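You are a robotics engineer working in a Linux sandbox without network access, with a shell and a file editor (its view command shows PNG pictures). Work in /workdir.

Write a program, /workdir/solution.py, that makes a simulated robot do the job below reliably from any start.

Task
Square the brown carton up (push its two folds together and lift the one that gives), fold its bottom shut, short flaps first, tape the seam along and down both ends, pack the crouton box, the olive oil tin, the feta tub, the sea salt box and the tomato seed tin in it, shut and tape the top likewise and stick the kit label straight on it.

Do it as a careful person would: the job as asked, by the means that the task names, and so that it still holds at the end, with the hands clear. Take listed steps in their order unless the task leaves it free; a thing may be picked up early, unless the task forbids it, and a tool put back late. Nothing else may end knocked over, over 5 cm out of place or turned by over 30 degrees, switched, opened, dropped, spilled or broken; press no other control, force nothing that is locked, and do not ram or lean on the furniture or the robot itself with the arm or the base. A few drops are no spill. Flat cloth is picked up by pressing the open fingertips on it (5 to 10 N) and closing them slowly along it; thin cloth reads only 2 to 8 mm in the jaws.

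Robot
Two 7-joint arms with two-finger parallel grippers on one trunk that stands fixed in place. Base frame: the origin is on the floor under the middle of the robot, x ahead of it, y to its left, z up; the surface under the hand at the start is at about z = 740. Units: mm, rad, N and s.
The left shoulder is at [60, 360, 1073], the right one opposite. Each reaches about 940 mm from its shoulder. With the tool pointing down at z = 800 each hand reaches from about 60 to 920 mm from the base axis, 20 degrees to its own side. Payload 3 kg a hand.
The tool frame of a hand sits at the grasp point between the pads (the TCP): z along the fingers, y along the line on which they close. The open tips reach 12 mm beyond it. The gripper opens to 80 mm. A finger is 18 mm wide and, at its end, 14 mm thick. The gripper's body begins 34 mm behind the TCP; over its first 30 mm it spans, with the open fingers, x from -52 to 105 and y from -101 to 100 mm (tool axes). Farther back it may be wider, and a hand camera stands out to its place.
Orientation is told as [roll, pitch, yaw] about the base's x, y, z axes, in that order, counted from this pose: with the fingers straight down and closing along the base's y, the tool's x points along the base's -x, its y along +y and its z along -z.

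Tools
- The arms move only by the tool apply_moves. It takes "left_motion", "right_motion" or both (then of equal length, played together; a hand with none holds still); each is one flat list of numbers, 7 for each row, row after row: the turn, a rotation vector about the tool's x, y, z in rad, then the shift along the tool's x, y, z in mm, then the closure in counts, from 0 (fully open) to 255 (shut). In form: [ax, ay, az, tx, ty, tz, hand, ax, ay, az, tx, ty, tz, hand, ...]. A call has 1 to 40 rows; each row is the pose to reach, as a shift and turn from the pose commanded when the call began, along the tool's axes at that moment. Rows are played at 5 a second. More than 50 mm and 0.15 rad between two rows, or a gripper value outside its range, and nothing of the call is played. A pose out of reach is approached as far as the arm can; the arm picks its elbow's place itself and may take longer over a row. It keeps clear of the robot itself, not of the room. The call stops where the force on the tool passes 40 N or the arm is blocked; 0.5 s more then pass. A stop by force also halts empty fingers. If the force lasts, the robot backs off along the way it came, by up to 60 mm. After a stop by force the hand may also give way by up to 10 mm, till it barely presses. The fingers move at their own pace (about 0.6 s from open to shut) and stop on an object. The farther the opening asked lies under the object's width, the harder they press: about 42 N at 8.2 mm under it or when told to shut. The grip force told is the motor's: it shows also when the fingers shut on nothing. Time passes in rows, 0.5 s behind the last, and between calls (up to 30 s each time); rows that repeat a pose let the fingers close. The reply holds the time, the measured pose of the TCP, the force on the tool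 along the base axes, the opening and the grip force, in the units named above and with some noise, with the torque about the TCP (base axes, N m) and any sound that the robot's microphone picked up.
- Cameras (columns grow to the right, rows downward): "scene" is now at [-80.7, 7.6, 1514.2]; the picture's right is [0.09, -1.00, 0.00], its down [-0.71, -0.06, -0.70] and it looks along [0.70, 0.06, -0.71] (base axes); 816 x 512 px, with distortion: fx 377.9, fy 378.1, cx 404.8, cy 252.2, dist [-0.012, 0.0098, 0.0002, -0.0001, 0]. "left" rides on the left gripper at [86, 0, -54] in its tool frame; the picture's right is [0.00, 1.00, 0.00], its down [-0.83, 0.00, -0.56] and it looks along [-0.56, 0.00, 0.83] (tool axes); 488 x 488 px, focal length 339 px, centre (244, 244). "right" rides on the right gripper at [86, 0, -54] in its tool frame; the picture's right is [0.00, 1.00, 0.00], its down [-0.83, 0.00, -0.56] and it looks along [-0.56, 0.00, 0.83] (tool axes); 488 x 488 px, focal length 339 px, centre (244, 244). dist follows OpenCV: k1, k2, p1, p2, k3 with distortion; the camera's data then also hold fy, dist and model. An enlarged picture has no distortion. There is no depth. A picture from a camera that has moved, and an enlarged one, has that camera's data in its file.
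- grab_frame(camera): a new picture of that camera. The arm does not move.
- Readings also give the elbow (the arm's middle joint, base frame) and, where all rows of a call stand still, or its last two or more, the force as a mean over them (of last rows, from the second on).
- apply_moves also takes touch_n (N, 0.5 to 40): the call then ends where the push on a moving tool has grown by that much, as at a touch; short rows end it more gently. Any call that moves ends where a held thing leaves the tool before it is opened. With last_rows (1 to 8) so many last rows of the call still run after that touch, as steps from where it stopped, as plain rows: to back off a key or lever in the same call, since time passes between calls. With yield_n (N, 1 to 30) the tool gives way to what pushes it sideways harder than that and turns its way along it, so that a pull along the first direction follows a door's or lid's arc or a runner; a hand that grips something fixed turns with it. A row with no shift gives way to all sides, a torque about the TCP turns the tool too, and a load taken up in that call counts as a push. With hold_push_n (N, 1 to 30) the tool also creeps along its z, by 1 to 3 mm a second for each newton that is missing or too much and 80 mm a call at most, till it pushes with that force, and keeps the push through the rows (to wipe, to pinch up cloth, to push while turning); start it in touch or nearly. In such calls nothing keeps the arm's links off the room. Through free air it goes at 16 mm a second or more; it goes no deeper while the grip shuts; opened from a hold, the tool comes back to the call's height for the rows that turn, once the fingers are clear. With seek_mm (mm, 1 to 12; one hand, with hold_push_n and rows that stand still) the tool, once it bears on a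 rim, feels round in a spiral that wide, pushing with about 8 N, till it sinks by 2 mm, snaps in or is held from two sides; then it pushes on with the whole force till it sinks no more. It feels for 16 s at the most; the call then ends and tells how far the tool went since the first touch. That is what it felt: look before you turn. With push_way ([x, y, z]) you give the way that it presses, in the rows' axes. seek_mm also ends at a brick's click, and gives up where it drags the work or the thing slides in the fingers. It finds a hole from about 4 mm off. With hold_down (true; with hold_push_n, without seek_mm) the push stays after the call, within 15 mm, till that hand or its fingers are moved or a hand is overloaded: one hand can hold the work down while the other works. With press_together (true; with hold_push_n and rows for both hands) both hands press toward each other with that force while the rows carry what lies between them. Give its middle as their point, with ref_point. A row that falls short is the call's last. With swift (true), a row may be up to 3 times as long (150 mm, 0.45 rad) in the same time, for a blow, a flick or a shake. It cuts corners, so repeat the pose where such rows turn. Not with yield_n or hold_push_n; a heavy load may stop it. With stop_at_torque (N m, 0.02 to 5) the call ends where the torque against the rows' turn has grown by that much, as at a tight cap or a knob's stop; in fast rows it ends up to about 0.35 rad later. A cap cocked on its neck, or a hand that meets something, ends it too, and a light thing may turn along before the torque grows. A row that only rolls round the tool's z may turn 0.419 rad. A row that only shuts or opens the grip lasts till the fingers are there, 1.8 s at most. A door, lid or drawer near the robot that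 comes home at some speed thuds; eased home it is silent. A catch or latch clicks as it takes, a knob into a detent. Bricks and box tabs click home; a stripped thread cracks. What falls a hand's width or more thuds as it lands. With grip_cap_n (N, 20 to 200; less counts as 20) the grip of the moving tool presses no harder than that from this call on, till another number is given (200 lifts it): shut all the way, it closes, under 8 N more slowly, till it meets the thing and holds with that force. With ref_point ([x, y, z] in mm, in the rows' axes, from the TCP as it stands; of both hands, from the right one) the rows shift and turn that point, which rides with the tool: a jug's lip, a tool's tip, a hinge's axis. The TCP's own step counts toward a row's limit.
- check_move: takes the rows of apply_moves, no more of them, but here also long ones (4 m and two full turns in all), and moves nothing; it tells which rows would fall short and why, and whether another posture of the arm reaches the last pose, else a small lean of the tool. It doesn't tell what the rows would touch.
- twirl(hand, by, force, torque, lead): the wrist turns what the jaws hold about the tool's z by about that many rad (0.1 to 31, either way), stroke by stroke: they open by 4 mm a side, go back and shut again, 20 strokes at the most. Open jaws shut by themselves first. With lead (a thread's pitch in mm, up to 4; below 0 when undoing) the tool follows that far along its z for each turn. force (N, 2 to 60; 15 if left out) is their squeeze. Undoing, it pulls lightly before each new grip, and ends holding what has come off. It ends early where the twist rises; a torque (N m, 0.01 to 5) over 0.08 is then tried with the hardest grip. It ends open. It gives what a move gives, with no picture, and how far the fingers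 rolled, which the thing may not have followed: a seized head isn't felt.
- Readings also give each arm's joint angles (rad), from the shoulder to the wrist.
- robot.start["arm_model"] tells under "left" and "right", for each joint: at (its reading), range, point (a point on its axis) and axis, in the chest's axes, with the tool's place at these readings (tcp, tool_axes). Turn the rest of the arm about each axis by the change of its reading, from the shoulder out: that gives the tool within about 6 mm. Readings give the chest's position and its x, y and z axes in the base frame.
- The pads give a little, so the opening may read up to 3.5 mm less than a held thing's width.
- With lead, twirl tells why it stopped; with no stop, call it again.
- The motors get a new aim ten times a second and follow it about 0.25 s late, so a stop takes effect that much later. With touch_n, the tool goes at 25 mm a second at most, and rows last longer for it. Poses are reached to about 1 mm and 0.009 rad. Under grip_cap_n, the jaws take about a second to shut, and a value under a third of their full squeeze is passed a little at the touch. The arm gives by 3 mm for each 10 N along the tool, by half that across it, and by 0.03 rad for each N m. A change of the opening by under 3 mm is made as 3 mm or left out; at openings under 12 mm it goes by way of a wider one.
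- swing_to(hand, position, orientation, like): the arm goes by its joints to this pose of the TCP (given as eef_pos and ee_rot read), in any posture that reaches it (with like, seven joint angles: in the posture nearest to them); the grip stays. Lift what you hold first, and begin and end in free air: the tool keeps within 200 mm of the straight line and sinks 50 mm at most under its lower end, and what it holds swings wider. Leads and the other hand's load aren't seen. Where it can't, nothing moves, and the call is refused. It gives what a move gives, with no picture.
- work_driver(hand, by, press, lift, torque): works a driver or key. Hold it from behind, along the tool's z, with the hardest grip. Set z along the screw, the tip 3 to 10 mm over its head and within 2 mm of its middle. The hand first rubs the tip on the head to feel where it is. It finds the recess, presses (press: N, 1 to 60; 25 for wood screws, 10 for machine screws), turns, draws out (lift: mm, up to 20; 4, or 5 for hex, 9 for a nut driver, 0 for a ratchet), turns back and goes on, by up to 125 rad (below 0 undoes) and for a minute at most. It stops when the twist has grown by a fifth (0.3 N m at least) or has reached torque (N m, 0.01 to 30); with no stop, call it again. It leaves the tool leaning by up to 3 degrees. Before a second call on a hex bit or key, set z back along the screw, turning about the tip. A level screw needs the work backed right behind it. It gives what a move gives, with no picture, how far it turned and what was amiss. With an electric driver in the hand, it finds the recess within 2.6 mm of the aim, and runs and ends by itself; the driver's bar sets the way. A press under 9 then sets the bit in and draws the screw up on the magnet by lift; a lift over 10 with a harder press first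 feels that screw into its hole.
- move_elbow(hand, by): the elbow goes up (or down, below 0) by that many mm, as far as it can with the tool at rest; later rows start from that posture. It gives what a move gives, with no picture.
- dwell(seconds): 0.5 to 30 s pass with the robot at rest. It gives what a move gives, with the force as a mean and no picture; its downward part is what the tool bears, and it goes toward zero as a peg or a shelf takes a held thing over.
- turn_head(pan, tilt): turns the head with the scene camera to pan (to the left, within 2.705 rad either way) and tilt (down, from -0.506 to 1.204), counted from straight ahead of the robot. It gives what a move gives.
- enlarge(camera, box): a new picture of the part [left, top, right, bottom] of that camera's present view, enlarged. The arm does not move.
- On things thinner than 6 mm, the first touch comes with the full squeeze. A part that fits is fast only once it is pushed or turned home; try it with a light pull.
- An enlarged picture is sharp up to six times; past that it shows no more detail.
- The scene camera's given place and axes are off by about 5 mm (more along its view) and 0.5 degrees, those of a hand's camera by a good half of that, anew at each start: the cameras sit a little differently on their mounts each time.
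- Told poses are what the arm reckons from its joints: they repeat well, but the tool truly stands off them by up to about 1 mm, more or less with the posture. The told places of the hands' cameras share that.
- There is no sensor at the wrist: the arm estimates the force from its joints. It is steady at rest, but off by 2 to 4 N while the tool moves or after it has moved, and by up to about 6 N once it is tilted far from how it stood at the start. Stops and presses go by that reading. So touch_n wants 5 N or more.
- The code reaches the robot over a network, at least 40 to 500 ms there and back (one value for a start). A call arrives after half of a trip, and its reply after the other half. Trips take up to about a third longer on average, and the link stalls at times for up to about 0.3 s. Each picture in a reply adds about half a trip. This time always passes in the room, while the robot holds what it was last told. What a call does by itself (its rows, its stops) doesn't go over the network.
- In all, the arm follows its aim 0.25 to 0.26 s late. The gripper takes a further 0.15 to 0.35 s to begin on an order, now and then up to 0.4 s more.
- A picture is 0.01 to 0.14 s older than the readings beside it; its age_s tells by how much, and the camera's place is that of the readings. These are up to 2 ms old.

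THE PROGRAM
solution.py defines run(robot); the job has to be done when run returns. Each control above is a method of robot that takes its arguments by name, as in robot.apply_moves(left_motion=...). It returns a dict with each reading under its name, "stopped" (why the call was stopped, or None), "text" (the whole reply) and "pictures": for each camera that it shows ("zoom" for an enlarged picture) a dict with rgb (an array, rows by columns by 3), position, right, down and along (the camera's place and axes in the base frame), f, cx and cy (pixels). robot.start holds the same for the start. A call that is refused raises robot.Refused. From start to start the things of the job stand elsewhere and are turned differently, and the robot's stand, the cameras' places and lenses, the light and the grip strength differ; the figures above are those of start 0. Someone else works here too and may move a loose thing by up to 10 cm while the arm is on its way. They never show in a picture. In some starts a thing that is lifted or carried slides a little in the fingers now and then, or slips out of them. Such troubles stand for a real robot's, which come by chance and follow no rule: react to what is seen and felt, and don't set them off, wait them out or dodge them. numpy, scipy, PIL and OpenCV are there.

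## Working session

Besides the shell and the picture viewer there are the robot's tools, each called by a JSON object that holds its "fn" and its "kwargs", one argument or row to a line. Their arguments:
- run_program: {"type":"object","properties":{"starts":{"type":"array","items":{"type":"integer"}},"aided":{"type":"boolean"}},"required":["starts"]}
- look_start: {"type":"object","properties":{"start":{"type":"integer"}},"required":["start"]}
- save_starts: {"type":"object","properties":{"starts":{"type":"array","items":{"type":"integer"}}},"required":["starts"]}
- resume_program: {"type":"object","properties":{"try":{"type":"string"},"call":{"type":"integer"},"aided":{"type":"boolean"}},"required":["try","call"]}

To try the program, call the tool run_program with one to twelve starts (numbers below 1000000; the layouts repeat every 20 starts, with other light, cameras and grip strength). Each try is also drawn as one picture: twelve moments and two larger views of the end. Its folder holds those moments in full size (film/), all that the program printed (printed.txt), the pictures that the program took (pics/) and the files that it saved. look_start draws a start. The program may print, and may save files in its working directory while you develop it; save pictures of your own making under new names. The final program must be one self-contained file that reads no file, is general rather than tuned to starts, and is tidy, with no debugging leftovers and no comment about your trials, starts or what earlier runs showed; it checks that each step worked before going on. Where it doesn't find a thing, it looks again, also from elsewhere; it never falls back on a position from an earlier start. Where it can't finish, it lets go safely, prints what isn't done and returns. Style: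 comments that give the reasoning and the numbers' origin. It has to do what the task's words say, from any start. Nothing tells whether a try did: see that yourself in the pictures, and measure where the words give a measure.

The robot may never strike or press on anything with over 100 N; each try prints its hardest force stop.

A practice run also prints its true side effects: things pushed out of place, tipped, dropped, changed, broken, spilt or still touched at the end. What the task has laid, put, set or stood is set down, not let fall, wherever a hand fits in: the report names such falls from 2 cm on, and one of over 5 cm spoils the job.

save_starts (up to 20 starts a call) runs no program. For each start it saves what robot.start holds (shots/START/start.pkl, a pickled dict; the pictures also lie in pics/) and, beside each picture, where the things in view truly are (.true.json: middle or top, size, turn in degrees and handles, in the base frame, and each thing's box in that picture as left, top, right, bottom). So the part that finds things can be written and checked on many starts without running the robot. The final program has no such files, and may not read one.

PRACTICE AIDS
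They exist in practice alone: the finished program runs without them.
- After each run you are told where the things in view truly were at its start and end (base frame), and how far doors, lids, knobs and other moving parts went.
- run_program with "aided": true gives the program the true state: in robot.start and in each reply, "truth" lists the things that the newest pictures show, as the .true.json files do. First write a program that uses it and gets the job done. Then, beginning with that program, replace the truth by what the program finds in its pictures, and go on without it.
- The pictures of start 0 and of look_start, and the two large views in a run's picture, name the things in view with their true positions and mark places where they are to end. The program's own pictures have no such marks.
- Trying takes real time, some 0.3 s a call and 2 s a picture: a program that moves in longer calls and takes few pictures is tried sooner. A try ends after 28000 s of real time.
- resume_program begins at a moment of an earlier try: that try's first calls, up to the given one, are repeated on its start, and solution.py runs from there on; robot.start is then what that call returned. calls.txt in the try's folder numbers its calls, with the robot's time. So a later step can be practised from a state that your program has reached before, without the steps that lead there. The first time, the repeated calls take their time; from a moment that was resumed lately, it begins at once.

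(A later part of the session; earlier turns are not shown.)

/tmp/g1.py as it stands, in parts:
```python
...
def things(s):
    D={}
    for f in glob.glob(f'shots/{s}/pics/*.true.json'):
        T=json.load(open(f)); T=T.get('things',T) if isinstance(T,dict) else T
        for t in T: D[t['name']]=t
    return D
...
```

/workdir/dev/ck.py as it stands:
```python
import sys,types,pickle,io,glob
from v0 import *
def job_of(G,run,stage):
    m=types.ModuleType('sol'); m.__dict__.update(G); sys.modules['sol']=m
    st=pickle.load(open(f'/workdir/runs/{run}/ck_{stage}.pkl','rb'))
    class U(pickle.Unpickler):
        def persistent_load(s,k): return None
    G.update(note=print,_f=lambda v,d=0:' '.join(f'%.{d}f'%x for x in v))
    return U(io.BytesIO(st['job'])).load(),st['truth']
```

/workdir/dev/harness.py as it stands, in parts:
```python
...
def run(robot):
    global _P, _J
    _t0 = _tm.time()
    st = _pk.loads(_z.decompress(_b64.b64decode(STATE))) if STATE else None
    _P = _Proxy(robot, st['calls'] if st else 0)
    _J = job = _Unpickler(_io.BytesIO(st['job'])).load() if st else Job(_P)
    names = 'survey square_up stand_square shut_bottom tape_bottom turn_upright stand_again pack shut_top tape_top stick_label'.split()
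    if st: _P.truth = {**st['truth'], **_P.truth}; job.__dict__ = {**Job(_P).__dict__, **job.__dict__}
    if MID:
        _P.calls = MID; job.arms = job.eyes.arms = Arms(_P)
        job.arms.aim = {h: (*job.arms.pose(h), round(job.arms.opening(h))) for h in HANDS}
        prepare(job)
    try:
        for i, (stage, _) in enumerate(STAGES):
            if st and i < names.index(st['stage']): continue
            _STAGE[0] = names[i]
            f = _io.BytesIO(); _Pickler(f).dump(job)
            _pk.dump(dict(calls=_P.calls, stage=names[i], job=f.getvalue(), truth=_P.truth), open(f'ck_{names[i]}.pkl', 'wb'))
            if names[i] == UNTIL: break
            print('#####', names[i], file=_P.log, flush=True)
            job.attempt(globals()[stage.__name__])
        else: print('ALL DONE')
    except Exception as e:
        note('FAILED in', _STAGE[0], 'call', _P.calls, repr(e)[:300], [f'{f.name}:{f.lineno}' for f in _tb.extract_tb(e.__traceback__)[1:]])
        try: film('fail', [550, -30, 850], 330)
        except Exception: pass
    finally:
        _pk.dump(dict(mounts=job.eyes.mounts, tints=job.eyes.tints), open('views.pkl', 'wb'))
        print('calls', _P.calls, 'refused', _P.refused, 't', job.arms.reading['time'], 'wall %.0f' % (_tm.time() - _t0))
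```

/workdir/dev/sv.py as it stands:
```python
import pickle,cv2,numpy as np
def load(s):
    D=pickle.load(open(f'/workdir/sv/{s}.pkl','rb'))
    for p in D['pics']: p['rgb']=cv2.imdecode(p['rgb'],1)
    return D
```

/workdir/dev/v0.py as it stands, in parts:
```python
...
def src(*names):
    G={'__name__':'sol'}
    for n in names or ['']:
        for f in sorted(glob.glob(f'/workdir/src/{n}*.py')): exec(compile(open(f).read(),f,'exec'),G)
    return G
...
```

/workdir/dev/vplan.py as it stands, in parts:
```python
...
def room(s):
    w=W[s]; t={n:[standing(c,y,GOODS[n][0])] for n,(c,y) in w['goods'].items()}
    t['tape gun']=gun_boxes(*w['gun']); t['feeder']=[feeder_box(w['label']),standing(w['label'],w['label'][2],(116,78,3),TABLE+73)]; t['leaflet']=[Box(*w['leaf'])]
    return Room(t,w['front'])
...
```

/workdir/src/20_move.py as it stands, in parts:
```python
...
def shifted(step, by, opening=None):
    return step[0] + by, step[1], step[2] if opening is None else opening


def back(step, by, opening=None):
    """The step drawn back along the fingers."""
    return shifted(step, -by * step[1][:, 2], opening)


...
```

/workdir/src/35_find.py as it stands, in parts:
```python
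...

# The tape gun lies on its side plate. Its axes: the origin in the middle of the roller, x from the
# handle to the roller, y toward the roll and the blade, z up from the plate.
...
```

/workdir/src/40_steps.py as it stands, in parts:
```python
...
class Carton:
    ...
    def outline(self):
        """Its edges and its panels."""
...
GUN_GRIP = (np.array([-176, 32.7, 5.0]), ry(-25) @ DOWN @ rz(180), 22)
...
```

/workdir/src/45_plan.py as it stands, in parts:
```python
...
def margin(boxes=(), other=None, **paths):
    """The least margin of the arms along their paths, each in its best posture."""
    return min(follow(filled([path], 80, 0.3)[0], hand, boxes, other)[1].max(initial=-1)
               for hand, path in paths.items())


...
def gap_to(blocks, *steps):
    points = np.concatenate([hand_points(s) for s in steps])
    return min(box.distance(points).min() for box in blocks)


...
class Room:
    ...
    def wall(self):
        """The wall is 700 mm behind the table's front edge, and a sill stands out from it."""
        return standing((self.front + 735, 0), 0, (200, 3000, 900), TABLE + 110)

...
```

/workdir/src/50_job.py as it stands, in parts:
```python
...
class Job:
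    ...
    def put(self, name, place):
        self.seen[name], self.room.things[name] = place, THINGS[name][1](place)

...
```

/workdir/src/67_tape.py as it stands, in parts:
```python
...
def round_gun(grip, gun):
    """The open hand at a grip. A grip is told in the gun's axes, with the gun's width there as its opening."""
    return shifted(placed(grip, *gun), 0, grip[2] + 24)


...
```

View /workdir/runs/111_start9/film.png

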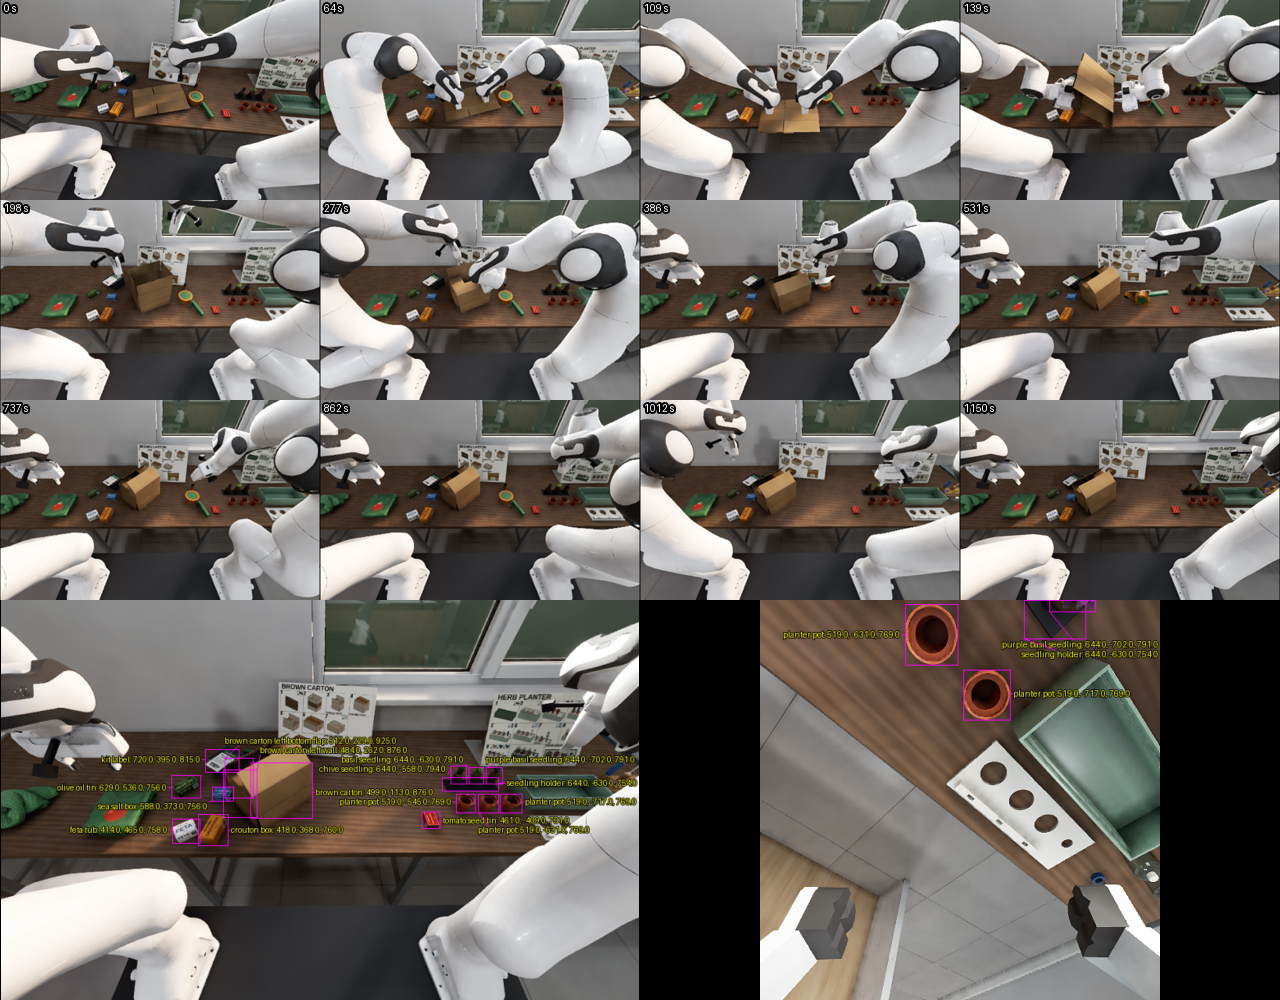

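```bash
cd /workdir; cat > /tmp/t.py <<'EOF'
from v0 import *
from ck import job_of
G=src(); globals().update(G)
job,truth=job_of(G,'111_start6','tape_top')
c=job.carton; print(c.xy,c.yaw,c.flaps,job.work_place,{k:v[0].centre.round() for k,v in job.room.things.items()})
for cc,e in (((563,-300,769),(0,0,-20)),((553,-331,769),(0,0,-40)),((537,-299,769),(0,0,-19))):
    F=Rotation.from_euler('xyz',e,degrees=True).as_matrix(); job.put('tape gun',(np.array(cc)-F@(-141.5,49.5,0),F))
    step,blocks=round_gun(GUN_GRIP,job.seen['tape gun']),job.blocks('tape gun')+[job.room.wall()]
    path=[shifted(back(step,70),60*Z),back(step,70),step]
    print(cc,[round(gap_to(blocks,s)) for s in path],[round(gap_to(c.outline()[1],s)) for s in path],margin(blocks,right=path),margin(c.outline()[1],right=path),step[0].round(),step[1][:,2].round(2))
EOF
./py /tmp/t.py; cat src/40_steps.py | sed -n 1,215p
```

```text
[531.60137979 -36.27862622] 26.00420625093217 [49.48386905 46.53870135 86.00386147 87.38604809] [530. -40.  25.] {'kit label': array([694., 320., 778.]), 'leaflet': array([909., -67., 847.]), 'tape gun': array([ 601., -303.,  769.])}
(563, -300, 769) [13, 1, 2] [61, 16, 6] 0.37181452050679376 0.37181452050679376 [ 525. -304.  774.] [ 0.4  -0.14 -0.91]
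(553, -331, 769) [27, 5, 23] [57, 30, 32] 0.390702238713808 0.390702238713808 [ 516. -322.  774.] [ 0.32 -0.27 -0.91]
(537, -299, 769) [27, 10, 9] [76, 31, 15] 0.3000740328385234 0.3000740328385234 [ 499. -304.  774.] [ 0.4  -0.14 -0.91]


# ---------------------------------------------------------------------------------------------
# Where the hands go on the carton
#
# It is 240 by 170 inside, of 3.5 mm card; its walls are 101 high and its flaps 87 long. The hinges
# lie on the inner faces, those of the long flaps 4 mm above those of the short ones.

CARD, LONG, SHORT, FLAP = 3.5, 240, 170, 87
END, FLANK = LONG / 2 + CARD, SHORT / 2 + CARD  # the outer faces, from the middle
TAPE, TAIL = 48, 56  # the tape's width, and how far it is to go down the ends
CARRY_LEVEL = TABLE + 270  # with the grasp point here, the goods pass over the open flaps
LOWEST = TABLE + 44  # with it any lower in the carton, the wrist would sit on them
CREASED, SHUT = (48, 48, 86, 86), (90, 90, 90, 90)  # the flaps as they spring back, and under the tape


def tip_on(point, normal, r, opening):
    """The step that puts the fingertips' rear edge at a point of a face with this outward normal.

    That edge is the one away from the camera. Where the front edge would cut into the face, the
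    tips rest on that one.
    """
    return np.array(point, float) - r @ (-9, 0, 12) + normal * max(0, -18 * (r[:, 0] @ normal)), r, opening


def placed(step, origin, frame):
    return origin + frame @ step[0], frame @ step[1], step[2]


def pair(steps):
    """Steps of (left, right) as the two paths of a move."""
    return dict(zip(HANDS, zip(*steps)))


def leaning(side, lean):
    """Fingers down, camera toward +y or -y, and the wrist leaning that way."""
    return axes((0, -side * sin(lean), -cos(lean)), (0, side * cos(lean), -sin(lean)))


# The fingers take the folds this far toward the bottom flaps. When the tube has been stood on end,
# the hands, then upright, end that much higher over the things on the table.
FOLD_OFFSET, FOLD_OPENING = 22, 20


def folds(flat, angle, gap=0, up=0):
    """Both hands at the folds of the carton as it opens; angle is that inside the folds.

    The crease between the lower walls stays on the table. The right fold is the one that gives: the
    right fingers lean over it, so as to push on its upper layer, and lift it as they push. From 55
    degrees on the long wall rises too, which keeps the line between the folds level.
    """
    tilt = max(0, min(angle - 55, np.interp(angle, (55, 90, 120), (16, 35, 45))))
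    crease = np.array([-FOLD_OFFSET, -35, TABLE + 5 + up])
    left = crease + Z + LONG * np.array([0, cos(tilt), sin(tilt)])
    right = crease + SHORT * np.array([0, -cos(angle - tilt), sin(angle - tilt)])
    # The arms give under the 10 N that it takes to start the folds; after that it takes 2 N.
    squeeze = (np.interp(angle, (2, 8, 14, 25, 60, 90), (2, 4, 3, 0, -2, -3)) - gap) * unit(left - right)
    steps = []
    for side, point, lean, height in ((1, left, np.interp(angle - tilt, (55, 80, 90), (4, 35, 55)), 2.8),
                                      (-1, right, np.interp(angle, (0, 50, 90, 135), (-12, -20, 0, 50)), 9)):
        r = leaning(side, lean)
        step = (point - side * squeeze - r @ (-9, 0, 12 - height), r, FOLD_OPENING)
        steps.append(placed(step, np.r_[flat[:2], 0], rz(flat[2])))
    return steps


def tube_grip(centre, frame, gap, lean=78):
    """Both hands on the short walls of the tube, opened to its stop at 135 degrees.

    There it is rigid, and the folds lie straight across from each other. The fingers hold on a
    wall only within some 15 degrees of its normal.
    """
    return [placed(tip_on((-FOLD_OFFSET, s * (FLANK + gap), 8 * s), s * Y, leaning(s, lean), FOLD_OPENING),
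                   centre, frame) for s in (1, -1)]


def tube_turn(xy, yaw):
    """The tube is stood on end in the air, bottom flaps up. Its corners sweep a radius of 220 mm."""
    return [tube_grip(np.r_[xy, TABLE + 290], rz(yaw * u) @ ry(90 * u), -4) for u in np.linspace(0, 1, 7)]


def tube_release(xy, yaw):
    """The hands leave the tube that stands on end. It follows them for 45 mm."""
    return [tube_grip(np.r_[xy, TABLE + 137 + up], rz(yaw) @ ry(90), gap)
            for gap, up in ((-4, 0), (30, 0), (70, 25), (75, 190))]


def erecting(flat, tube):
    """The whole way of the hands from the flat carton to the tube on end; the arms keep their posture on it."""
    return ([folds(flat, angle) for angle in (2, 55, 90, 126)]
            + tube_turn(tube[:2], tube[2]) + tube_release(tube[:2], tube[2]))


class Carton:
    """The squared carton: x across the seam and away from the robot, y along it to the left.

    Heights count from the hinges of the upper short flaps. Bottom up, it stands on its top flaps.
    """

    def __init__(self, xy, yaw, bottom_up, skew=0, flaps=(0, 0, 0, 0), taped=False):
        self.xy, self.yaw, self.bottom_up, self.skew, self.taped = np.array(xy, float), yaw, bottom_up, skew, taped
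        self.flaps = np.array(flaps, float)  # near, far, right, left; 0 is upright and 90 is shut
        self.origin = np.r_[self.xy, TABLE + (182.5 if bottom_up else 98.5)]
        self.frame = rz(yaw)

    def with_flaps(self, flaps, taped=False):
        return Carton(self.xy, self.yaw, self.bottom_up, self.skew, flaps, taped)

    def step(self, step):
        return placed(step, self.origin, self.frame)

    def at(self, local):
        return self.origin + np.asarray(local, float) @ self.frame.T

    def box(self, local):
        """A block that is told in its axes, but by its height over the floor."""
        return Box(self.frame @ local.centre + np.r_[self.xy, 0], self.frame @ local.axes, 2 * local.half)

    def block(self):
        """All the room that it takes up."""
        rise = FLAP * cos(min(self.flaps.min(), 90)) + 8
        return standing(self.xy, self.yaw, (2 * FLANK + 4, 2 * END + 4 + SHORT * abs(sin(self.skew)),
                                            self.origin[2] + rise - TABLE))

    def outline(self):
        """Its edges and its panels."""
        edges, panels, askew = [], [], rz(self.skew)
        sides = [(s * SHORT / 2 * askew @ X, s * X, LONG, 4) for s in (-1, 1)]
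        sides += [(s * LONG / 2 * Y, s * askew @ Y, SHORT, 0) for s in (-1, 1)]
        for (middle, out, width, level), bent in zip(sides, self.flaps):
            hinge = self.at(middle + level * Z)
            for length, angle, inset in ((TABLE - hinge[2], 0, -1), (FLAP, bent, 5)):
                frame = self.frame @ axes(Z * cos(angle) - out * sin(angle), out * cos(angle) + Z * sin(angle))
                panels.append(Box(hinge + frame @ (CARD / 2, 0, length / 2), frame, (CARD, width - inset, abs(length))))
                rim = np.array([(1, 1, -1), (1, 1, 1), (1, -1, 1), (1, -1, -1), (1, 1, -1)]) * panels[-1].half
                edges.append(line(*panels[-1].at(rim[:5 if length < 0 else 4])))
            edges.append(line(*panels[-1].at(rim[1:3] * (-1, 1, 1))))
        if self.taped:  # the walls and the long flaps' ends still show, and so do the tape's edges
            edges = edges[::3] + [e[::2] for e in edges[1:6:3]] + [line(*self.lane(s * TAPE / 2)) for s in (1, -1)]
        return np.concatenate(edges), panels

    def lane(self, x):
        """The corners of a line that runs with the tape, x off its middle."""
        return self.at([(x, -END, 7.5 - TAIL), (x, -END, 7.5), (x, END, 7.5), (x, END, 7.5 - TAIL)])

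    def view_from(self, side):
        """A hand over one end, its camera looking down into the carton."""
        return self.step((np.array([0, side * 190, 165.0]), leaning(side, 0), 80))

    def short_flap_grip(self, side, opening, up=0):
        """Jaws from above over a short flap, 30 mm down it."""
        return self.step((np.array([0, side * (END - CARD / 2), 69 + up]), rz(self.skew) @ DOWN, opening))

    def straddle(self, side, angle, radius, opening, roll=0, gap=0, out=0, up=0):
        """A hand at one end, its jaws astride the near long flap's side edge.

        The inner finger is on the short flap, which stands at the angle, at the radius from its
        hinge. roll turns the hand with the long flap.
        """
        r = axes((0, -side * cos(25), -sin(25)), Z)
        along, normal = np.array([0, -side * sin(angle), cos(angle)]), np.array([0, side * cos(angle), sin(angle)])
        point = (-FLANK + CARD / 2, side * (LONG / 2 + out), up) + along * radius + normal * (CARD + gap)
        hinge = np.array([-SHORT / 2, 0, 4])
        return self.step(placed(shifted(tip_on(point, normal, r, opening), -hinge), hinge, ry(roll)))

    def folding(self, side):
        """The way of a hand while it holds the short flaps down and bends the near long flap over them."""
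        down = lambda *roll, **more: self.straddle(side, 89.5, 22.5, 0, *roll, **more)
        way = [self.straddle(side, 0, 35, 24, gap=35, up=110), self.straddle(side, 0, 35, 24, gap=35), down(), down(38)]
        if side < 0:
            return way + [down(34, up=25, out=50)]
        return way + [down(34, up=42), down(54, up=42), down(54, up=42, out=50)]

    def push(self, side, angle, gap=0):
        """Shut fingers on a long flap: the right hand's on the near one (side -1), the left's on the far one.

        The hands stand back to back, as close as they can, so that their pushes hardly turn the carton.
        The right one leans toward the robot, out of the far flap's way. The fingertips, 28 mm across,
        roll from their inner edge to their outer one and never slide.
        """
        along, normal = np.array([-side * sin(angle), 0, cos(angle)]), np.array([side * cos(angle), 0, sin(angle)])
        r = ry(-28 * (side < 0)) @ leaning(side, 15)
        edge = -14 if r[:, 1] @ normal > -0.01 else 14
        point = (side * SHORT / 2, side * 28, 4) + along * (54 - edge)
        return self.step((point + normal * (CARD + gap) - r @ (-9, edge, 12), r, 0))

    def fingers_on(self, side, x, y, height, opening, lean=0):
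        """Fingertips over the shut top, the camera and the lean toward the hand's own end."""
        return self.step(tip_on((x, y, 7.5 + height), Z, leaning(side, lean), opening))

    def steadying(self, height):
        """The left hand on the far flap, beyond the reach of the gun as it goes down the left end."""
        return self.fingers_on(1, 45, -50, height, 17)

    def gun(self, y, height, angle):
        """The gun's origin and axes with its roller across the seam; at angle 0 it points down."""
        ahead = np.array([0, sin(angle), -cos(angle)])
        return self.at((0, y, 7.5 + height)), self.frame @ axes(-X, ahead)

    def inside(self, y, z, opening, lean=0):
        """A hand in the open carton. It is 157 deep with its camera and fits only at x = 26."""
        return self.at((26, y, z - self.origin[2])), self.frame @ rx(lean) @ DOWN, opening

    def reaching_in(self, level, end):
        """The way of a hand into the carton, with the leans that it needs there for a thing that goes to an end."""
        return ([self.inside(0, CARRY_LEVEL, 0), self.inside(0, level, 0)]
                + [self.inside(end * 20, level, 0, end * 9), self.inside(-end * 26, LOWEST, 0, -end * 10)] * abs(end))

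    def label(self, laid, up=0, opening=0, away=0):
        """The left hand as it rolls the label out over the near flap and half of the tape."""
        r = axes((0, -cos(62), -sin(62)), X)
        return self.step((np.array([-42, laid - 57, 7.5 + up]) - r[:, 2] * (109.5 - laid + away), r, opening))


def find_carton(views, guess, others, spread):
```

View /workdir/runs/111_start6/film.png

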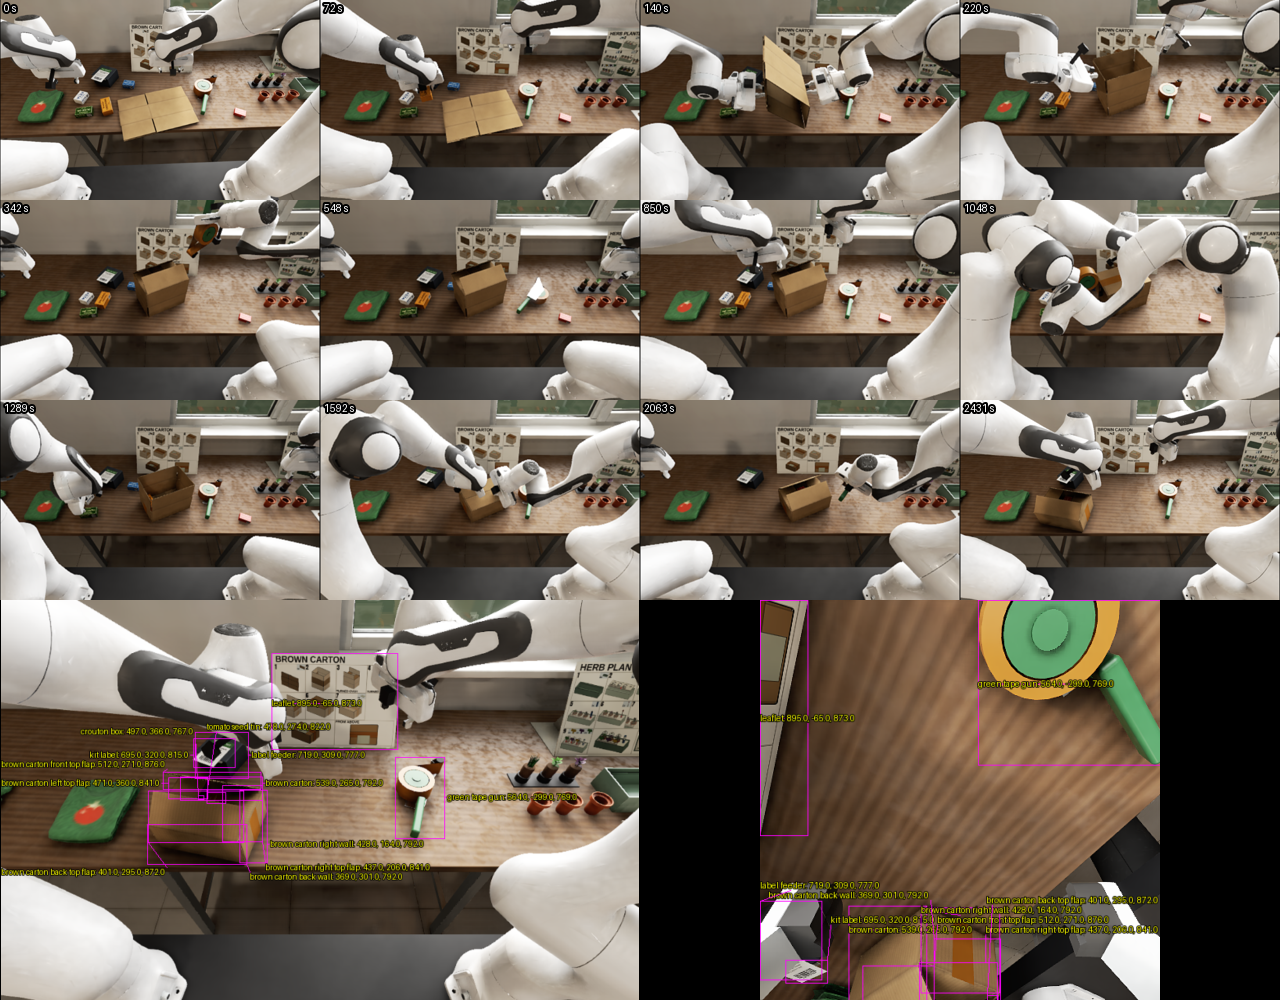

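```bash
cd /workdir; n=$(grep -n "slide back 532" runs/111_start6/log.txt | tail -1 | cut -d: -f1); sed -n "$((n+1)),$((n+40))p" runs/111_start6/log.txt | grep -v "^[0-9]* swing" | cut -c1-220; echo ...; n=$(grep -n "# gun grip 0.6" runs/111_start6/log.txt | tail -1 | cut -d: -f1); sed -n "$((n+1)),$((n+42))p" runs/111_start6/log.txt | cut -c1-220; grep -h "^# corner\|^# top\|^# end" runs/111_start4/log.txt runs/111_start17/log.txt runs/110_start13/log.txt | cut -c1-100
```

```text
1264 move<travel<go<slide_back<attempt<tape<attempt t2102.5 l:463 103 910 F -1 -2 -2 o80 r:614 -208 1003 F 0 2 0 o80
1269 move<travel<go<slide_back<attempt<tape<attempt t2110.8 l:463 103 910 F -0 -2 -2 o80 r:600 -176 910 F -2 2 -2 o80
1270 move<slide_back<attempt<tape<attempt t2112.5 l:463 103 819 F 0 -0 -2 o80 r:600 -177 819 F -1 1 -0 o80
1271 move<slide_back<attempt<tape<attempt t2114.0 l:468 92 800 F 0 -1 -3 o80 r:595 -165 799 F -2 -1 -0 o80
1272 move<slide_back<attempt<tape<attempt t2116.1 l:472 88 804 F -3 7 -2 o80 r:593 -161 806 F 1 -6 -1 o80
1273 move<slide_back<attempt<tape<attempt t2118.0 l:507 98 804 F -3 5 -2 o80 r:636 -146 805 F 2 -5 -1 o80 [brown at 622 3 792 y-62 t90 d11] [crouton at 523 53 767 y-152 t0 d10] [oil at 610 -108 763 y28 t0 d15] [feta at 5
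1274 move<slide_back<attempt<tape<attempt t2120.1 l:504 104 799 F 1 -2 -2 o80 r:640 -150 799 F -4 1 -1 o80
1275 move<slide_back<attempt<tape<attempt t2122.4 l:492 124 930 F 0 -1 -3 o80 r:650 -171 930 F -2 0 -1 o80
1279 move<travel<go<look_at_carton<slide_back<attempt<tape<attempt t2128.8 l:482 145 1003 F -0 -1 -1 o80 r:650 -171 930 F -0 1 -2 o80
1283 move<travel<go<look_at_carton<slide_back<attempt<tape<attempt t2136.2 l:482 145 1003 F -1 -1 -2 o80 r:662 -190 1003 F 1 1 -0 o80
1284 hand<see_carton<look_at_carton<slide_back<attempt<tape<attempt 
1285 hand<see_carton<look_at_carton<slide_back<attempt<tape<attempt 
1286 scene<see_carton<look_at_carton<slide_back<attempt<tape<attempt 
# carton not there q0.36
1287 scene<see_carton<look_at_carton<slide_back<attempt<tape<attempt 
# carton 545 -39 28.0 -0.3 50 35 86 89 False q0.62 TRUE C 622 3 792 y-62 t90 bbf=90 btf=50 bw=90 fbf=90 ftf=36 lbf=90 ltf=87 lw=90 rbf=90 rtf=87 rw=90
# gun 563 -300 769 0 0 -20 true [564.0, -300.0, 769.0] -20.0 0
# carry gun right 0 [(9, '444 -286 -20', set()), (9, '474 -316 -20', set())]
1291 move<travel<go<grasp_gun<carry_gun<take_gun<lay_tape<attempt<tape<tape<attempt t2150.8 l:482 145 1003 F -1 -1 -2 o80 r:483 -288 902 F 2 2 -2 o46
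1292 hand<look<gun_is_there<grasp_gun<carry_gun<take_gun<lay_tape<attempt<tape<tape<attempt 
1293 move<grasp_gun<carry_gun<take_gun<lay_tape<attempt<tape<tape<attempt t2153.3 l:482 145 1003 F -1 -1 -1 o80 r:483 -290 802 F -0 0 0 o46
1294 move<grasp_gun<carry_gun<take_gun<lay_tape<attempt<tape<tape<attempt t2155.4 l:482 145 1003 F -1 -1 -1 o80 r:483 -290 772 F 1 2 1 o46
1295 move<jaws<grasp_gun<carry_gun<take_gun<lay_tape<attempt<tape<tape<attempt t2157.3 l:482 145 1003 F -1 -1 -1 o80 r:482 -290 772 F 2 2 1 o22
1296 move<nudge<grasp_gun<carry_gun<take_gun<lay_tape<attempt<tape<tape<attempt t2158.8 l:482 145 1003 F -1 -1 -1 o80 r:483 -290 802 F 0 -0 -4 o22 [tape at 564 -300 798 y-20 t0 d29]
...
# gun off 0.2 0.8 -0.1 | handle -1.1 0.0 0.8 True
1363 move<lay_tape<attempt<tape<tape<attempt t2265.7 l:509 28 922 F -1 -3 -0 o64 r:646 -238 1098 F -3 3 -4 o22 [brown at 628 3 792 y-64 t90 d6] [crouton at 531 56 767 y-154 t0 d9] [feta at 575 -24 761 y-154 t0 d5] [salt 
1364 move<lay_tape<attempt<tape<tape<attempt t2268.4 l:507 28 865 F -4 -5 8 o64 r:645 -238 1099 F -2 2 -3 o22 [brown at 644 4 792 y-70 t90 d16] [crouton at 554 67 767 y-160 t0 d25] [oil at 617 -105 763 y20 t0 d8] [feta a
1365 move<press<lay_tape<attempt<tape<tape<attempt t2269.5 l:507 28 864 F -5 -3 13 o64 r:645 -238 1099 F -2 2 -3 o22
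1366 move<press<lay_tape<attempt<tape<tape<attempt t2270.6 l:507 28 864 F -5 -3 18 o64 r:645 -238 1099 F -2 2 -3 o22
# held -174.8 80.2 F -1 3 -3 T 0.0 0.0 -0.3 | -6 0 18 0 True
1367 move<lay_tape<attempt<tape<tape<attempt t2273.6 l:507 28 864 F -5 -3 18 o64 r:644 -234 974 F -2 2 -3 o22
1368 move<lay_tape<attempt<tape<tape<attempt t2275.1 l:507 28 864 F -5 -3 18 o64 r:631 -211 974 F -3 4 -4 o22
1369 move<lay_tape<attempt<tape<tape<attempt t2277.0 l:507 28 864 F -5 -3 18 o64 r:625 -200 973 F -1 0 -2 o22
1370 move<lay_tape<attempt<tape<tape<attempt t2278.1 l:507 28 864 F -5 -2 18 o64 r:625 -199 974 F -1 -1 -4 o22
1371 move<lay_tape<attempt<tape<tape<attempt t2279.2 l:507 28 864 F -5 -2 18 o64 r:624 -198 974 F 0 -1 -5 o22 heard: rip
1372 move<lay_tape<attempt<tape<tape<attempt t2280.3 l:507 28 864 F -5 -2 18 o64 r:622 -197 973 F -1 -4 -5 o22
# wall -125.0 -45.0 F -2 -3 -5 T -0.8 -0.3 -0.5 | -6 0 18 1 False
1373 move<lay_tape<attempt<tape<tape<attempt t2284.2 l:507 28 863 F -4 -2 16 o64 r:614 -182 1031 F 3 -9 3 o22 heard: rip
# corner -105.0 9.5 F -1 -10 3 T -1.4 -0.5 -0.3 | -4 -0 16 2 False
# top -105.0 9.5 F -1 -10 3 T -1.4 -0.5 -0.3 | -4 -0 16 2 False
1374 move<lay_tape<attempt<tape<tape<attempt t2286.7 l:508 28 863 F -3 -0 15 o64 r:576 -107 1032 F 3 -8 6 o27 [brown at 631 44 792 y-69 t90 d42] [crouton at 541 106 767 y-159 t0 d41] [oil at 606 -65 763 y21 t0 d41] [feta
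1375 move<nudge<lay_tape<attempt<tape<tape<attempt t2288.0 l:508 29 868 F -2 -0 -2 o64 r:574 -106 1033 F 1 -5 11 o27
1376 move<ease<lay_tape<attempt<tape<tape<attempt t2289.7 l:458 126 978 F 1 -2 -2 o64 r:572 -103 1029 F -0 1 -1 o22 [brown at 619 80 792 y-73 t90 d38] [crouton at 533 146 767 y-163 t0 d41] [oil at 587 -26 763 y17 t0 d43]
1377 swing<travel<go<stand_by<lay_tape<attempt<tape<tape<attempt t2291.4 l:499 223 1040 F -0 -2 -3 o64 r:572 -102 1029 F -1 -1 -3 o22
1378 swing<travel<go<stand_by<lay_tape<attempt<tape<tape<attempt t2293.3 l:476 366 1071 F 0 -1 -2 o64 r:572 -103 1029 F -2 1 -1 o22
1379 swing<travel<go<stand_by<lay_tape<attempt<tape<tape<attempt t2295.2 l:380 540 1100 F 0 1 -2 o64 r:572 -102 1029 F -2 2 -2 o22
1380 move<travel<go<stand_by<lay_tape<attempt<tape<tape<attempt t2296.3 l:380 540 1100 F 0 1 -2 o80 r:572 -103 1029 F -2 2 -2 o22
1381 move<lay_tape<attempt<tape<tape<attempt t2299.6 l:380 540 1100 F 0 1 -2 o80 r:509 13 1029 F -3 0 -2 o22 [brown at 581 184 792 y-83 t90 d111] [crouton at 508 266 767 y-174 t0 d123] [oil at 530 87 763 y6 t0 d127] [fet
# end 112.0 9.5 F -2 2 -2 T -0.2 -0.4 -0.5 | 1 1 -2 2 False
1382 move<lay_tape<attempt<tape<tape<attempt t2305.9 l:380 540 1100 F 0 0 -1 o80 r:425 172 992 F -1 3 -5 o22 [crouton at 509 270 767 y-175 t0 d4] [oil at 527 90 763 y5 t0 d4] [feta at 523 179 761 y-174 t0 d4]
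1383 swing<travel<go<lay_tape<attempt<tape<tape<attempt t2307.8 l:600 324 1061 F -1 1 0 o80 r:425 171 992 F -2 3 -3 o22 [salt at 519 179 795 y-173 t0 d4]
1384 swing<travel<go<lay_tape<attempt<tape<tape<attempt t2310.3 l:604 -53 928 F -0 0 -1 o80 r:425 172 992 F 1 1 -4 o22 [seed at 517 178 822 y6 t0 d4]
1385 move<travel<go<lay_tape<attempt<tape<tape<attempt t2312.7 l:604 -54 928 F -1 -0 -1 o17 r:425 172 992 F 1 1 -4 o22
1386 move<lay_tape<attempt<tape<tape<attempt t2314.2 l:605 -54 868 F 1 0 -2 o17 r:425 172 992 F -0 1 -3 o22
1387 move<lay_tape<attempt<tape<tape<attempt t2315.9 l:604 -54 858 F 0 -0 -1 o17 r:425 172 992 F -0 1 -3 o22
1388 move<press<lay_tape<attempt<tape<tape<attempt t2317.0 l:604 -54 855 F 0 -0 -1 o17 r:425 172 992 F -0 1 -3 o22
1389 move<press<lay_tape<attempt<tape<tape<attempt t2318.1 l:604 -54 853 F 0 -0 -1 o17 r:425 172 992 F -0 1 -3 o22
1390 move<press<lay_tape<attempt<tape<tape<attempt t2319.2 l:604 -54 850 F 1 0 -1 o17 r:425 172 992 F -0 1 -3 o22
1391 move<press<lay_tape<attempt<tape<tape<attempt t2320.3 l:604 -54 847 F 0 0 -1 o17 r:425 172 992 F -0 1 -3 o22
# held 112.0 24.0 F 0 1 -3 T 0.1 -0.0 -0.3 | 0 -0 -1 2 False
1392 move<lay_tape<attempt<tape<tape<attempt t2324.0 l:604 -54 847 F 1 0 -1 o17 r:412 198 960 F 1 5 12 o23 [brown at 566 181 792 y-92 t90 d15] [crouton at 507 273 767 y178 t0 d4] [oil at 503 92 763 y-1 t0 d24] [feta at 5
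1393 move<lay_tape<attempt<tape<tape<attempt t2325.3 l:604 -54 847 F 1 0 -1 o17 r:412 199 959 F -0 4 12 o23
1394 move<lay_tape<attempt<tape<tape<attempt t2326.8 l:604 -54 847 F 1 0 -1 o17 r:414 192 959 F -1 6 9 o23
1395 move<lay_tape<attempt<tape<tape<attempt t2327.9 l:604 -54 847 F 1 -0 -1 o17 r:414 192 959 F -2 7 10 o23
1396 move<lay_tape<attempt<tape<tape<attempt t2329.0 l:604 -54 847 F 1 -0 -1 o17 r:415 190 959 F -1 5 8 o23
1397 move<lay_tape<attempt<tape<tape<attempt t2330.1 l:604 -54 847 F 1 0 -1 o17 r:415 188 959 F -3 6 8 o23
# corner -105.0 9.5 F 3 -0 6 T 0.1 0.3 -0.2 | -2 0 22 3 False
# top -105.0 9.5 F 3 -0 6 T 0.1 0.3 -0.2 | -2 0 22 3 False
# end 112.0 9.5 F 3 -1 6 T 0.1 0.2 -0.2 | 2 -1 -0 7 False
# corner -105.0 9.5 F 4 -1 -1 T 0.2 0.3 -0.1 | -2 -2 20 3 False
# top -105.0 7.5 F 3 -2 5 T 0.4 0.3 -0.1 | -2 -2 20 3 False
# end 112.0 7.5 F 3 -2 5 T 0.3 0.4 -0.1 | 0 -0 1 7 False
# corner -105.0 9.5 F 1 -2 0 T 0.3 -0.4 0.1 | -0 -1 20 3 False
# top -105.0 9.5 F 1 -2 0 T 0.3 -0.4 0.1 | -0 -1 20 3 False
# end 112.0 9.5 F 0 -1 2 T 0.5 -0.3 0.1 | -0 1 0 7 False
# corner -105.0 9.5 F 1 -1 2 T 0.3 -0.0 0.0 | 1 -1 21 3 False
# top -105.0 8.4 F 1 -1 5 T 0.4 0.1 0.1 | 1 -1 21 3 False
# end 112.0 8.4 F -0 -2 6 T 0.5 -0.1 -0.1 | 0 1 -0 7 False
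# corner -105.0 9.5 F 2 -6 1 T 0.6 -0.2 0.3 | -0 -1 20 3 False
# top -105.0 9.5 F 2 -6 1 T 0.6 -0.2 0.3 | -0 -1 20 3 False
# end 112.0 9.5 F 1 -4 3 T 0.6 -0.0 0.5 | -1 0 0 7 False
# corner -105.0 9.5 F 1 -3 -1 T 0.3 0.1 0.4 | 1 0 20 3 False
# top -105.0 8.7 F 2 -4 3 T 0.3 0.0 0.3 | 1 0 20 3 False
# end 112.0 8.7 F 1 -4 2 T 0.4 0.0 0.1 | 1 1 -1 7 False
```

```bash
cd /workdir; cat src/65_shut.py src/90_run.py; sed -n 215,320p src/40_steps.py; sed -n 60,116p src/60_erect.py
```

```text
# ---------------------------------------------------------------------------------------------
# Folding the flaps

def fold_flaps(job):
    """Fold the short flaps, then the long ones over them.

    A long flap jams on the short ones' side edges unless these are right down, and all spring back.
    So each hand holds a short flap down with one finger while its jaws bend the near long flap over.
    """
    arms, c = job.arms, job.come_to_carton(lambda c: {h: c.folding(SIDE[h]) for h in HANDS})

    def both(*pose, **more):
        return [c.straddle(SIDE[h], *pose, **more) for h in HANDS]

    def edge(hand, opening, roll, **more):
        return c.straddle(SIDE[hand], 89.5, 22.5, opening, roll, **more)

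    def unhook(hand):
        """The inner finger is wedged between the two flaps. Drawn upward, it would take the carton along."""
        step = edge(hand, 14, 38)
        loose = shifted(step, 4 * SIDE[hand] * step[1][:, 1])
        try:
            arms.move(rest=3, **{hand: [step, loose]})
        except Stopped:  # the jolt of the opening jaws can stop the call
            arms.move(CREEP, rest=3, **{hand: [loose]})
        arms.move(5, **{hand: [edge(hand, 14, 38, up=8, out=14)]})

    arms.jaws(rest=0, cap=200, left=24, right=24)
    arms.move(25, **pair([both(0, 35, 24, gap=35)]))
    arms.move(**pair([both(0, 35, 24, gap=6)] + [both(a, 35, 24) for a in range(0, 26, 5)]))
    arms.jaws(left=7, right=7)
    arms.move(**pair([both(a, np.interp(a, (25, 70, 89.5), (35, 19, 22.5)), 7) for a in np.linspace(30, 89.5, 13)]))
    arms.jaws(left=0, right=0)
    arms.move(**pair([both(89.5, 22.5, 0, roll) for roll in np.linspace(0, 38, 11)]))
    # The long flap now holds the short ones. The left hand takes it higher up and bends it further.
    unhook('left')
    arms.move(left=[edge('left', 22, 37, up=20, out=14), edge('left', 22, 36, up=42)])
    arms.jaws(left=0)
    unhook('right')
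    arms.move(right=[edge('right', 22, 37, up=25, out=50)])
    arms.move(left=[shifted(edge('left', 0, roll, up=42), -1.5 * Z) for roll in (40, 45, 50, 55)])
    # The right hand takes the flap over, shuts it, and pins the carton down against the next push.
    c.flaps[:] = 54, 0, 88, 88
    arms.nudge(25, right=c.frame @ (0, -20, 70))
    job.go(right=[shifted(c.push(-1, 53, 30), 75 * Z), c.push(-1, 53), c.push(-1, 90)])
    arms.move(25, right=[c.push(-1, 53, 25)])
    arms.move(right=[c.push(-1, 53, gap) for gap in (8, 4, 0)])
    arms.jaws(left=22)
    arms.move(left=[edge('left', 22, 54, up=42, out=50)])
    arms.move(right=[c.push(-1, a) for a in range(55, 91, 5)] + [c.push(-1, 90, gap) for gap in (-3, -6)])
    c.flaps[0] = 90
    arms.nudge(25, left=c.frame @ (0, 20, 70))
    job.go(left=[shifted(c.push(1, 0, 20), 70 * Z), c.push(1, 0), c.push(1, 90)])
    arms.move(25, left=[c.push(1, 0, 20)])
    arms.move(left=[c.push(1, 0, 6)] + [c.push(1, a) for a in range(0, 91, 5)] + [c.push(1, 90, -3)])
    arms.move(**pair([[c.push(SIDE[h], a) for h in HANDS] for a in range(88, 29, -5)]))
    arms.move(25, **{h: [shifted(c.push(SIDE[h], 30, 15), c.frame @ (0, SIDE[h] * 40, 80))] for h in HANDS})


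def shut(job):
    """Creased to 90 degrees, the long flaps spring back half way; that keeps the short ones down."""
    for _ in range(3):
        fold_flaps(job)
        flaps = job.look_at_carton(job.carton.with_flaps(CREASED), (7, 4, 1, 7)).flaps
        if flaps[:2].min() > 30 and flaps[2:].min() > 70:
            return
    raise Unfinished('the flaps do not stay folded')


# ---------------------------------------------------------------------------------------------
# The whole job

STAGES = (
    (survey, 'finding the things'),
    (square_up, 'opening the carton'),
    (stand_square, 'squaring it up'),
    (shut, 'folding the bottom'),
    (tape, 'taping the bottom'),
    (turn_upright, 'turning it upright'),
    (stand_square, 'standing it where it is packed'),
    (pack, 'packing'),
    (shut, 'folding the top'),
    (tape, 'taping the top'),
    (stick_label, 'sticking on the label'),
)


def give_up(job):
    """Set down what the hands hold, and take them out of the work."""
    job.withdraw('')
    for hand, name in list(job.held.items()):
        if name == 'tape gun':
            put_gun_back(job)
        elif name in GOODS:
            set_aside(job, name)
        else:
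            job.let_go(hand, 40)
    job.stand_by(*HANDS)


def run(robot):
    job = Job(robot)
    for i, (stage, _) in enumerate(STAGES):
        try:
            job.attempt(stage)
        except Exception as why:  # whatever has gone wrong, the hands must not be left in the work
            print(f'Not done ({why}):', ', '.join(words for _, words in STAGES[i:]))
            with contextlib.suppress(Unfinished):
                job.attempt(give_up)
            return
    print('The carton is packed, taped and labelled.')
def find_carton(views, guess, others, spread):
    """The carton near the guess, and the share of its edges that were seen.

    spread: how far off the guess may be in place, in yaw, in skew and in the flaps' angles.
    """
    def carton(x):
        return Carton(x[:2], x[2], guess.bottom_up, x[3], x[4:], guess.taped)

    x = np.r_[guess.xy, guess.yaw, guess.skew, guess.flaps]
    spread = np.repeat(spread, (2, 1, 1, 4)) * np.repeat((1, not guess.taped), 4)
    # The flaps are fitted when the place is known, as the search is surer with fewer unknowns.
    for part in ((1, 1, 1, 1, 0, 0, 0, 0), (0, 0, 0, 0, 1, 1, 1, 1), (0.3,) * 8):
        x, quality = fit(lambda x: carton(x).outline(), x, spread * part + 1e-3, views, others, 12, (1, 0.3))
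    return carton(x), quality


def search_carton(views, guess, others, spread):
    """Like find_carton, for a carton that may have been moved by 100 mm and turned."""
    def carton(x):
        return Carton(x[:2], x[2], guess.bottom_up, guess.skew, guess.flaps, guess.taped)

    shifts = [s for s in grid_of(range(-105, 106, 30), range(-105, 106, 30), (-14, 0, 14)) if norm(s[:2]) < 125]
    fits = [fit(lambda x: carton(x).outline(), np.r_[guess.xy, guess.yaw] + s, (11, 11, 5), views, others, 30, (1,))
            for s in shifts]
    return max((find_carton(views, carton(x), others, spread) for x, _ in sorted(fits, key=lambda f: -f[1])[:4]),
               key=lambda f: f[1])


def taped_share(views, c):
    """The shares of the right tail, the seam and the left tail that show tape.

    Tape takes the blue out of the card's colour. Where it glares, another picture shows that.
    """
    def blue(view, points):
        r, _, b = np.moveaxis(view.light(view.project(points)), -1, 0)
        return b - r

    shares = []
    for leg, normal in enumerate(np.array([-Y, Z, Y]) @ c.frame.T):
        lines = np.array([np.linspace(*c.lane(x)[leg:leg + 2], 14)[1:-1] for x in (-38, -14, 14, 38)])
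        step = np.zeros(lines.shape[1])
        for v in views:
            if unit(v.eye - lines[0, 0]) @ normal > 0.15:
                b = blue(v, lines)
                step = np.maximum(step, (b[::3].max(0) - b[1:3].max(0)) * v.shows(lines).all(0))
        if DEBUG: DEBUG.append(step.round(2))  # DEV
        shares.append(np.mean(step > 0.25))
    return np.array(shares)


def wall_grip(centre, yaw, roll, gap, tilt=None):
    """Open jaws against both end walls; roll turns the carton over, about its seam.

    The wrists lean up by 12 degrees at both ends of the turn; the camera starts below.
    """
    tilt = 12 * (roll / 90 - 1) if tilt is None else tilt
    return [placed(tip_on((0, s * (END + gap), 9), s * Y, axes((0, -s * cos(tilt), sin(tilt)), -Z), 80),
                   centre, rz(yaw) @ ry(roll)) for s in (1, -1)]


def turn_over(start, goal, height, gap=-3.3):
    """The steps that turn the carton over; it is held at this height when bottom up."""
    top = TABLE + 235  # its open flaps then clear the feeder
    steps = [wall_grip(np.r_[start.xy, z], start.yaw, 0, gap) for z in (height, top)]
    steps += [wall_grip(np.r_[start.xy + (goal.xy - start.xy) * u, top], start.yaw + (goal.yaw - start.yaw) * u,
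                        180 * u, gap) for u in np.linspace(0, 1, 13)[1:]]
    return steps + [wall_grip(np.r_[goal.xy, 2 * TABLE + 190 - height], goal.yaw, 180, gap)]


# The jaws take the handle at its front end, near the gun's centre of weight. They lean 25 degrees
# toward the roller, which keeps the wrist within its range all the way round the carton.
GUN_GRIP = (np.array([-176, 32.7, 5.0]), ry(-25) @ DOWN @ rz(180), 22)


def gun_at(pose, grip):
    """The gun's origin and axes, from the pose of the hand and its grip."""
    frame = pose[1] @ grip[1].T
    return pose[0] - frame @ grip[0], frame


def find_gun_grip(views, pose, guess):
    """How the hand holds the gun, or None. The handle can slide and tip in the jaws."""
    def grip(x):
        return guess[0] + (x[0], 0, x[1]), ry(x[2]) @ guess[1], 0

    def model(x):
        origin, frame = gun_at(pose, grip(x))
        return origin + edges @ frame.T, gun_boxes(origin, frame)[:4]

    edges = np.concatenate([GUN_TOP, ring((*ROLL, -24.5), 54.3, 20), ring((0, 0, -24.5), 12.4, 8)])
    fits = [fit(model, (0, 0, 0), spread, views, (), 3) for spread in ((1.5, 1.5, 1), (5, 4, 4), (9, 6, 7))]
    x, quality = max(fits, key=lambda f: f[1])
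    note('gun grip', _f(x, 1), 'q%.2f' % quality)  # DEV
    return grip(x) if quality > 0.42 else None


# The roller's way (y, height, the gun's angle): up the right end, along the seam, down the left end.
TAPE_WAY = [(-175, -50, 5), (-136, -50, 5), (-136, 12, 5), (0, 12, 5), (112, 12, 5), (112, 12, -58), (136, 12, -58),
            (136, -62, -58), (136, -62, -35), (175, -30, -35)]


def label_grip(label, opening):
    """The label's first 28.5 mm stand out over the feeder's bar and tip up into the slanting jaws."""
    r = axes((cos(50), 0, -sin(50)), Y)
    return placed((np.array([-28.5, 0, 0]) - 25 * r[:, 2], r, opening), np.r_[label[:2], LABEL_LEVEL], rz(label[2]))
    arms = job.arms
    if job.carton:
        return
    for _ in range(5):
        make_room(job)
        flat, (*xy, yaw) = job.seen['flat carton'], job.tube_place
        job.go(**pair([folds(flat, 2, 8, 110)] + erecting(flat, job.tube_place)))
        moved = job.look('flat carton', HANDS)
        note('flat', _f(job.seen['flat carton'], 1), 'moved %.1f' % moved, true_carton())  # DEV
        if moved > 9:
            continue
        if open_tube(job):
            break
        arms.move(**pair([folds(flat, 2, 8, 5), folds(flat, 2, 8, 110)]))
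    else:
        raise Unfinished('the carton does not open')
    job.remove('flat carton')
    job.aloft = True
    arms.nudge(**{h: 60 * Z for h in HANDS})
    arms.move(15, **pair(tube_turn(xy, yaw)))
    stood, *away = tube_release(xy, yaw)
    job.carton = Carton(xy, yaw - 43, True, 13)  # let go, the tube springs back to about 103 degrees
    arms.move(20, rest=0, **pair([[shifted(s, 14 * Z) for s in stood]]))
    arms.move(CREEP, **pair([stood]))
    job.aloft = False
    arms.move(**pair(away[:2]))
    arms.ease(FAST, **pair(away[2:]))


def carry_square(job, goal):
    """Take the carton by its short flaps, pull it square and set it down at the goal."""
    arms, c = job.arms, job.carton

    def grips(carton, opening, up=0):
        return [carton.short_flap_grip(SIDE[h], opening, up) for h in HANDS]

    now = np.r_[c.xy, c.yaw, c.skew]
    way = [Carton(x[:2], x[2], c.bottom_up, x[3]) for x in np.linspace(now, np.r_[goal, 0], 8)]
    job.go(**pair([grips(c, 48, 60), grips(c, 48), grips(way[-1], 48)]))
    arms.jaws(rest=0, cap=200, left=48, right=48)
    arms.move(20, **pair([grips(c, 48)]))
    arms.jaws(left=0, right=0)
    if all(1 < arms.opening(h) < 6 for h in HANDS):
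        arms.move(**pair([grips(there, 0, 9) for there in way]))
        arms.move(CREEP, **pair([grips(way[-1], 0)]))
        job.carton = way[-1]
    arms.jaws(left=40, right=40)
    arms.nudge(25, left=60 * Z, right=60 * Z)


def stand_square(job):
    for _ in range(4):
        c = job.look_at_carton(job.carton, (10, 5, 5, 4))
        if abs(c.skew) < 2.5 and job.off_place() < 12:
            return
        carry_square(job, job.work_place)
    raise Unfinished('the carton does not stay square')
```

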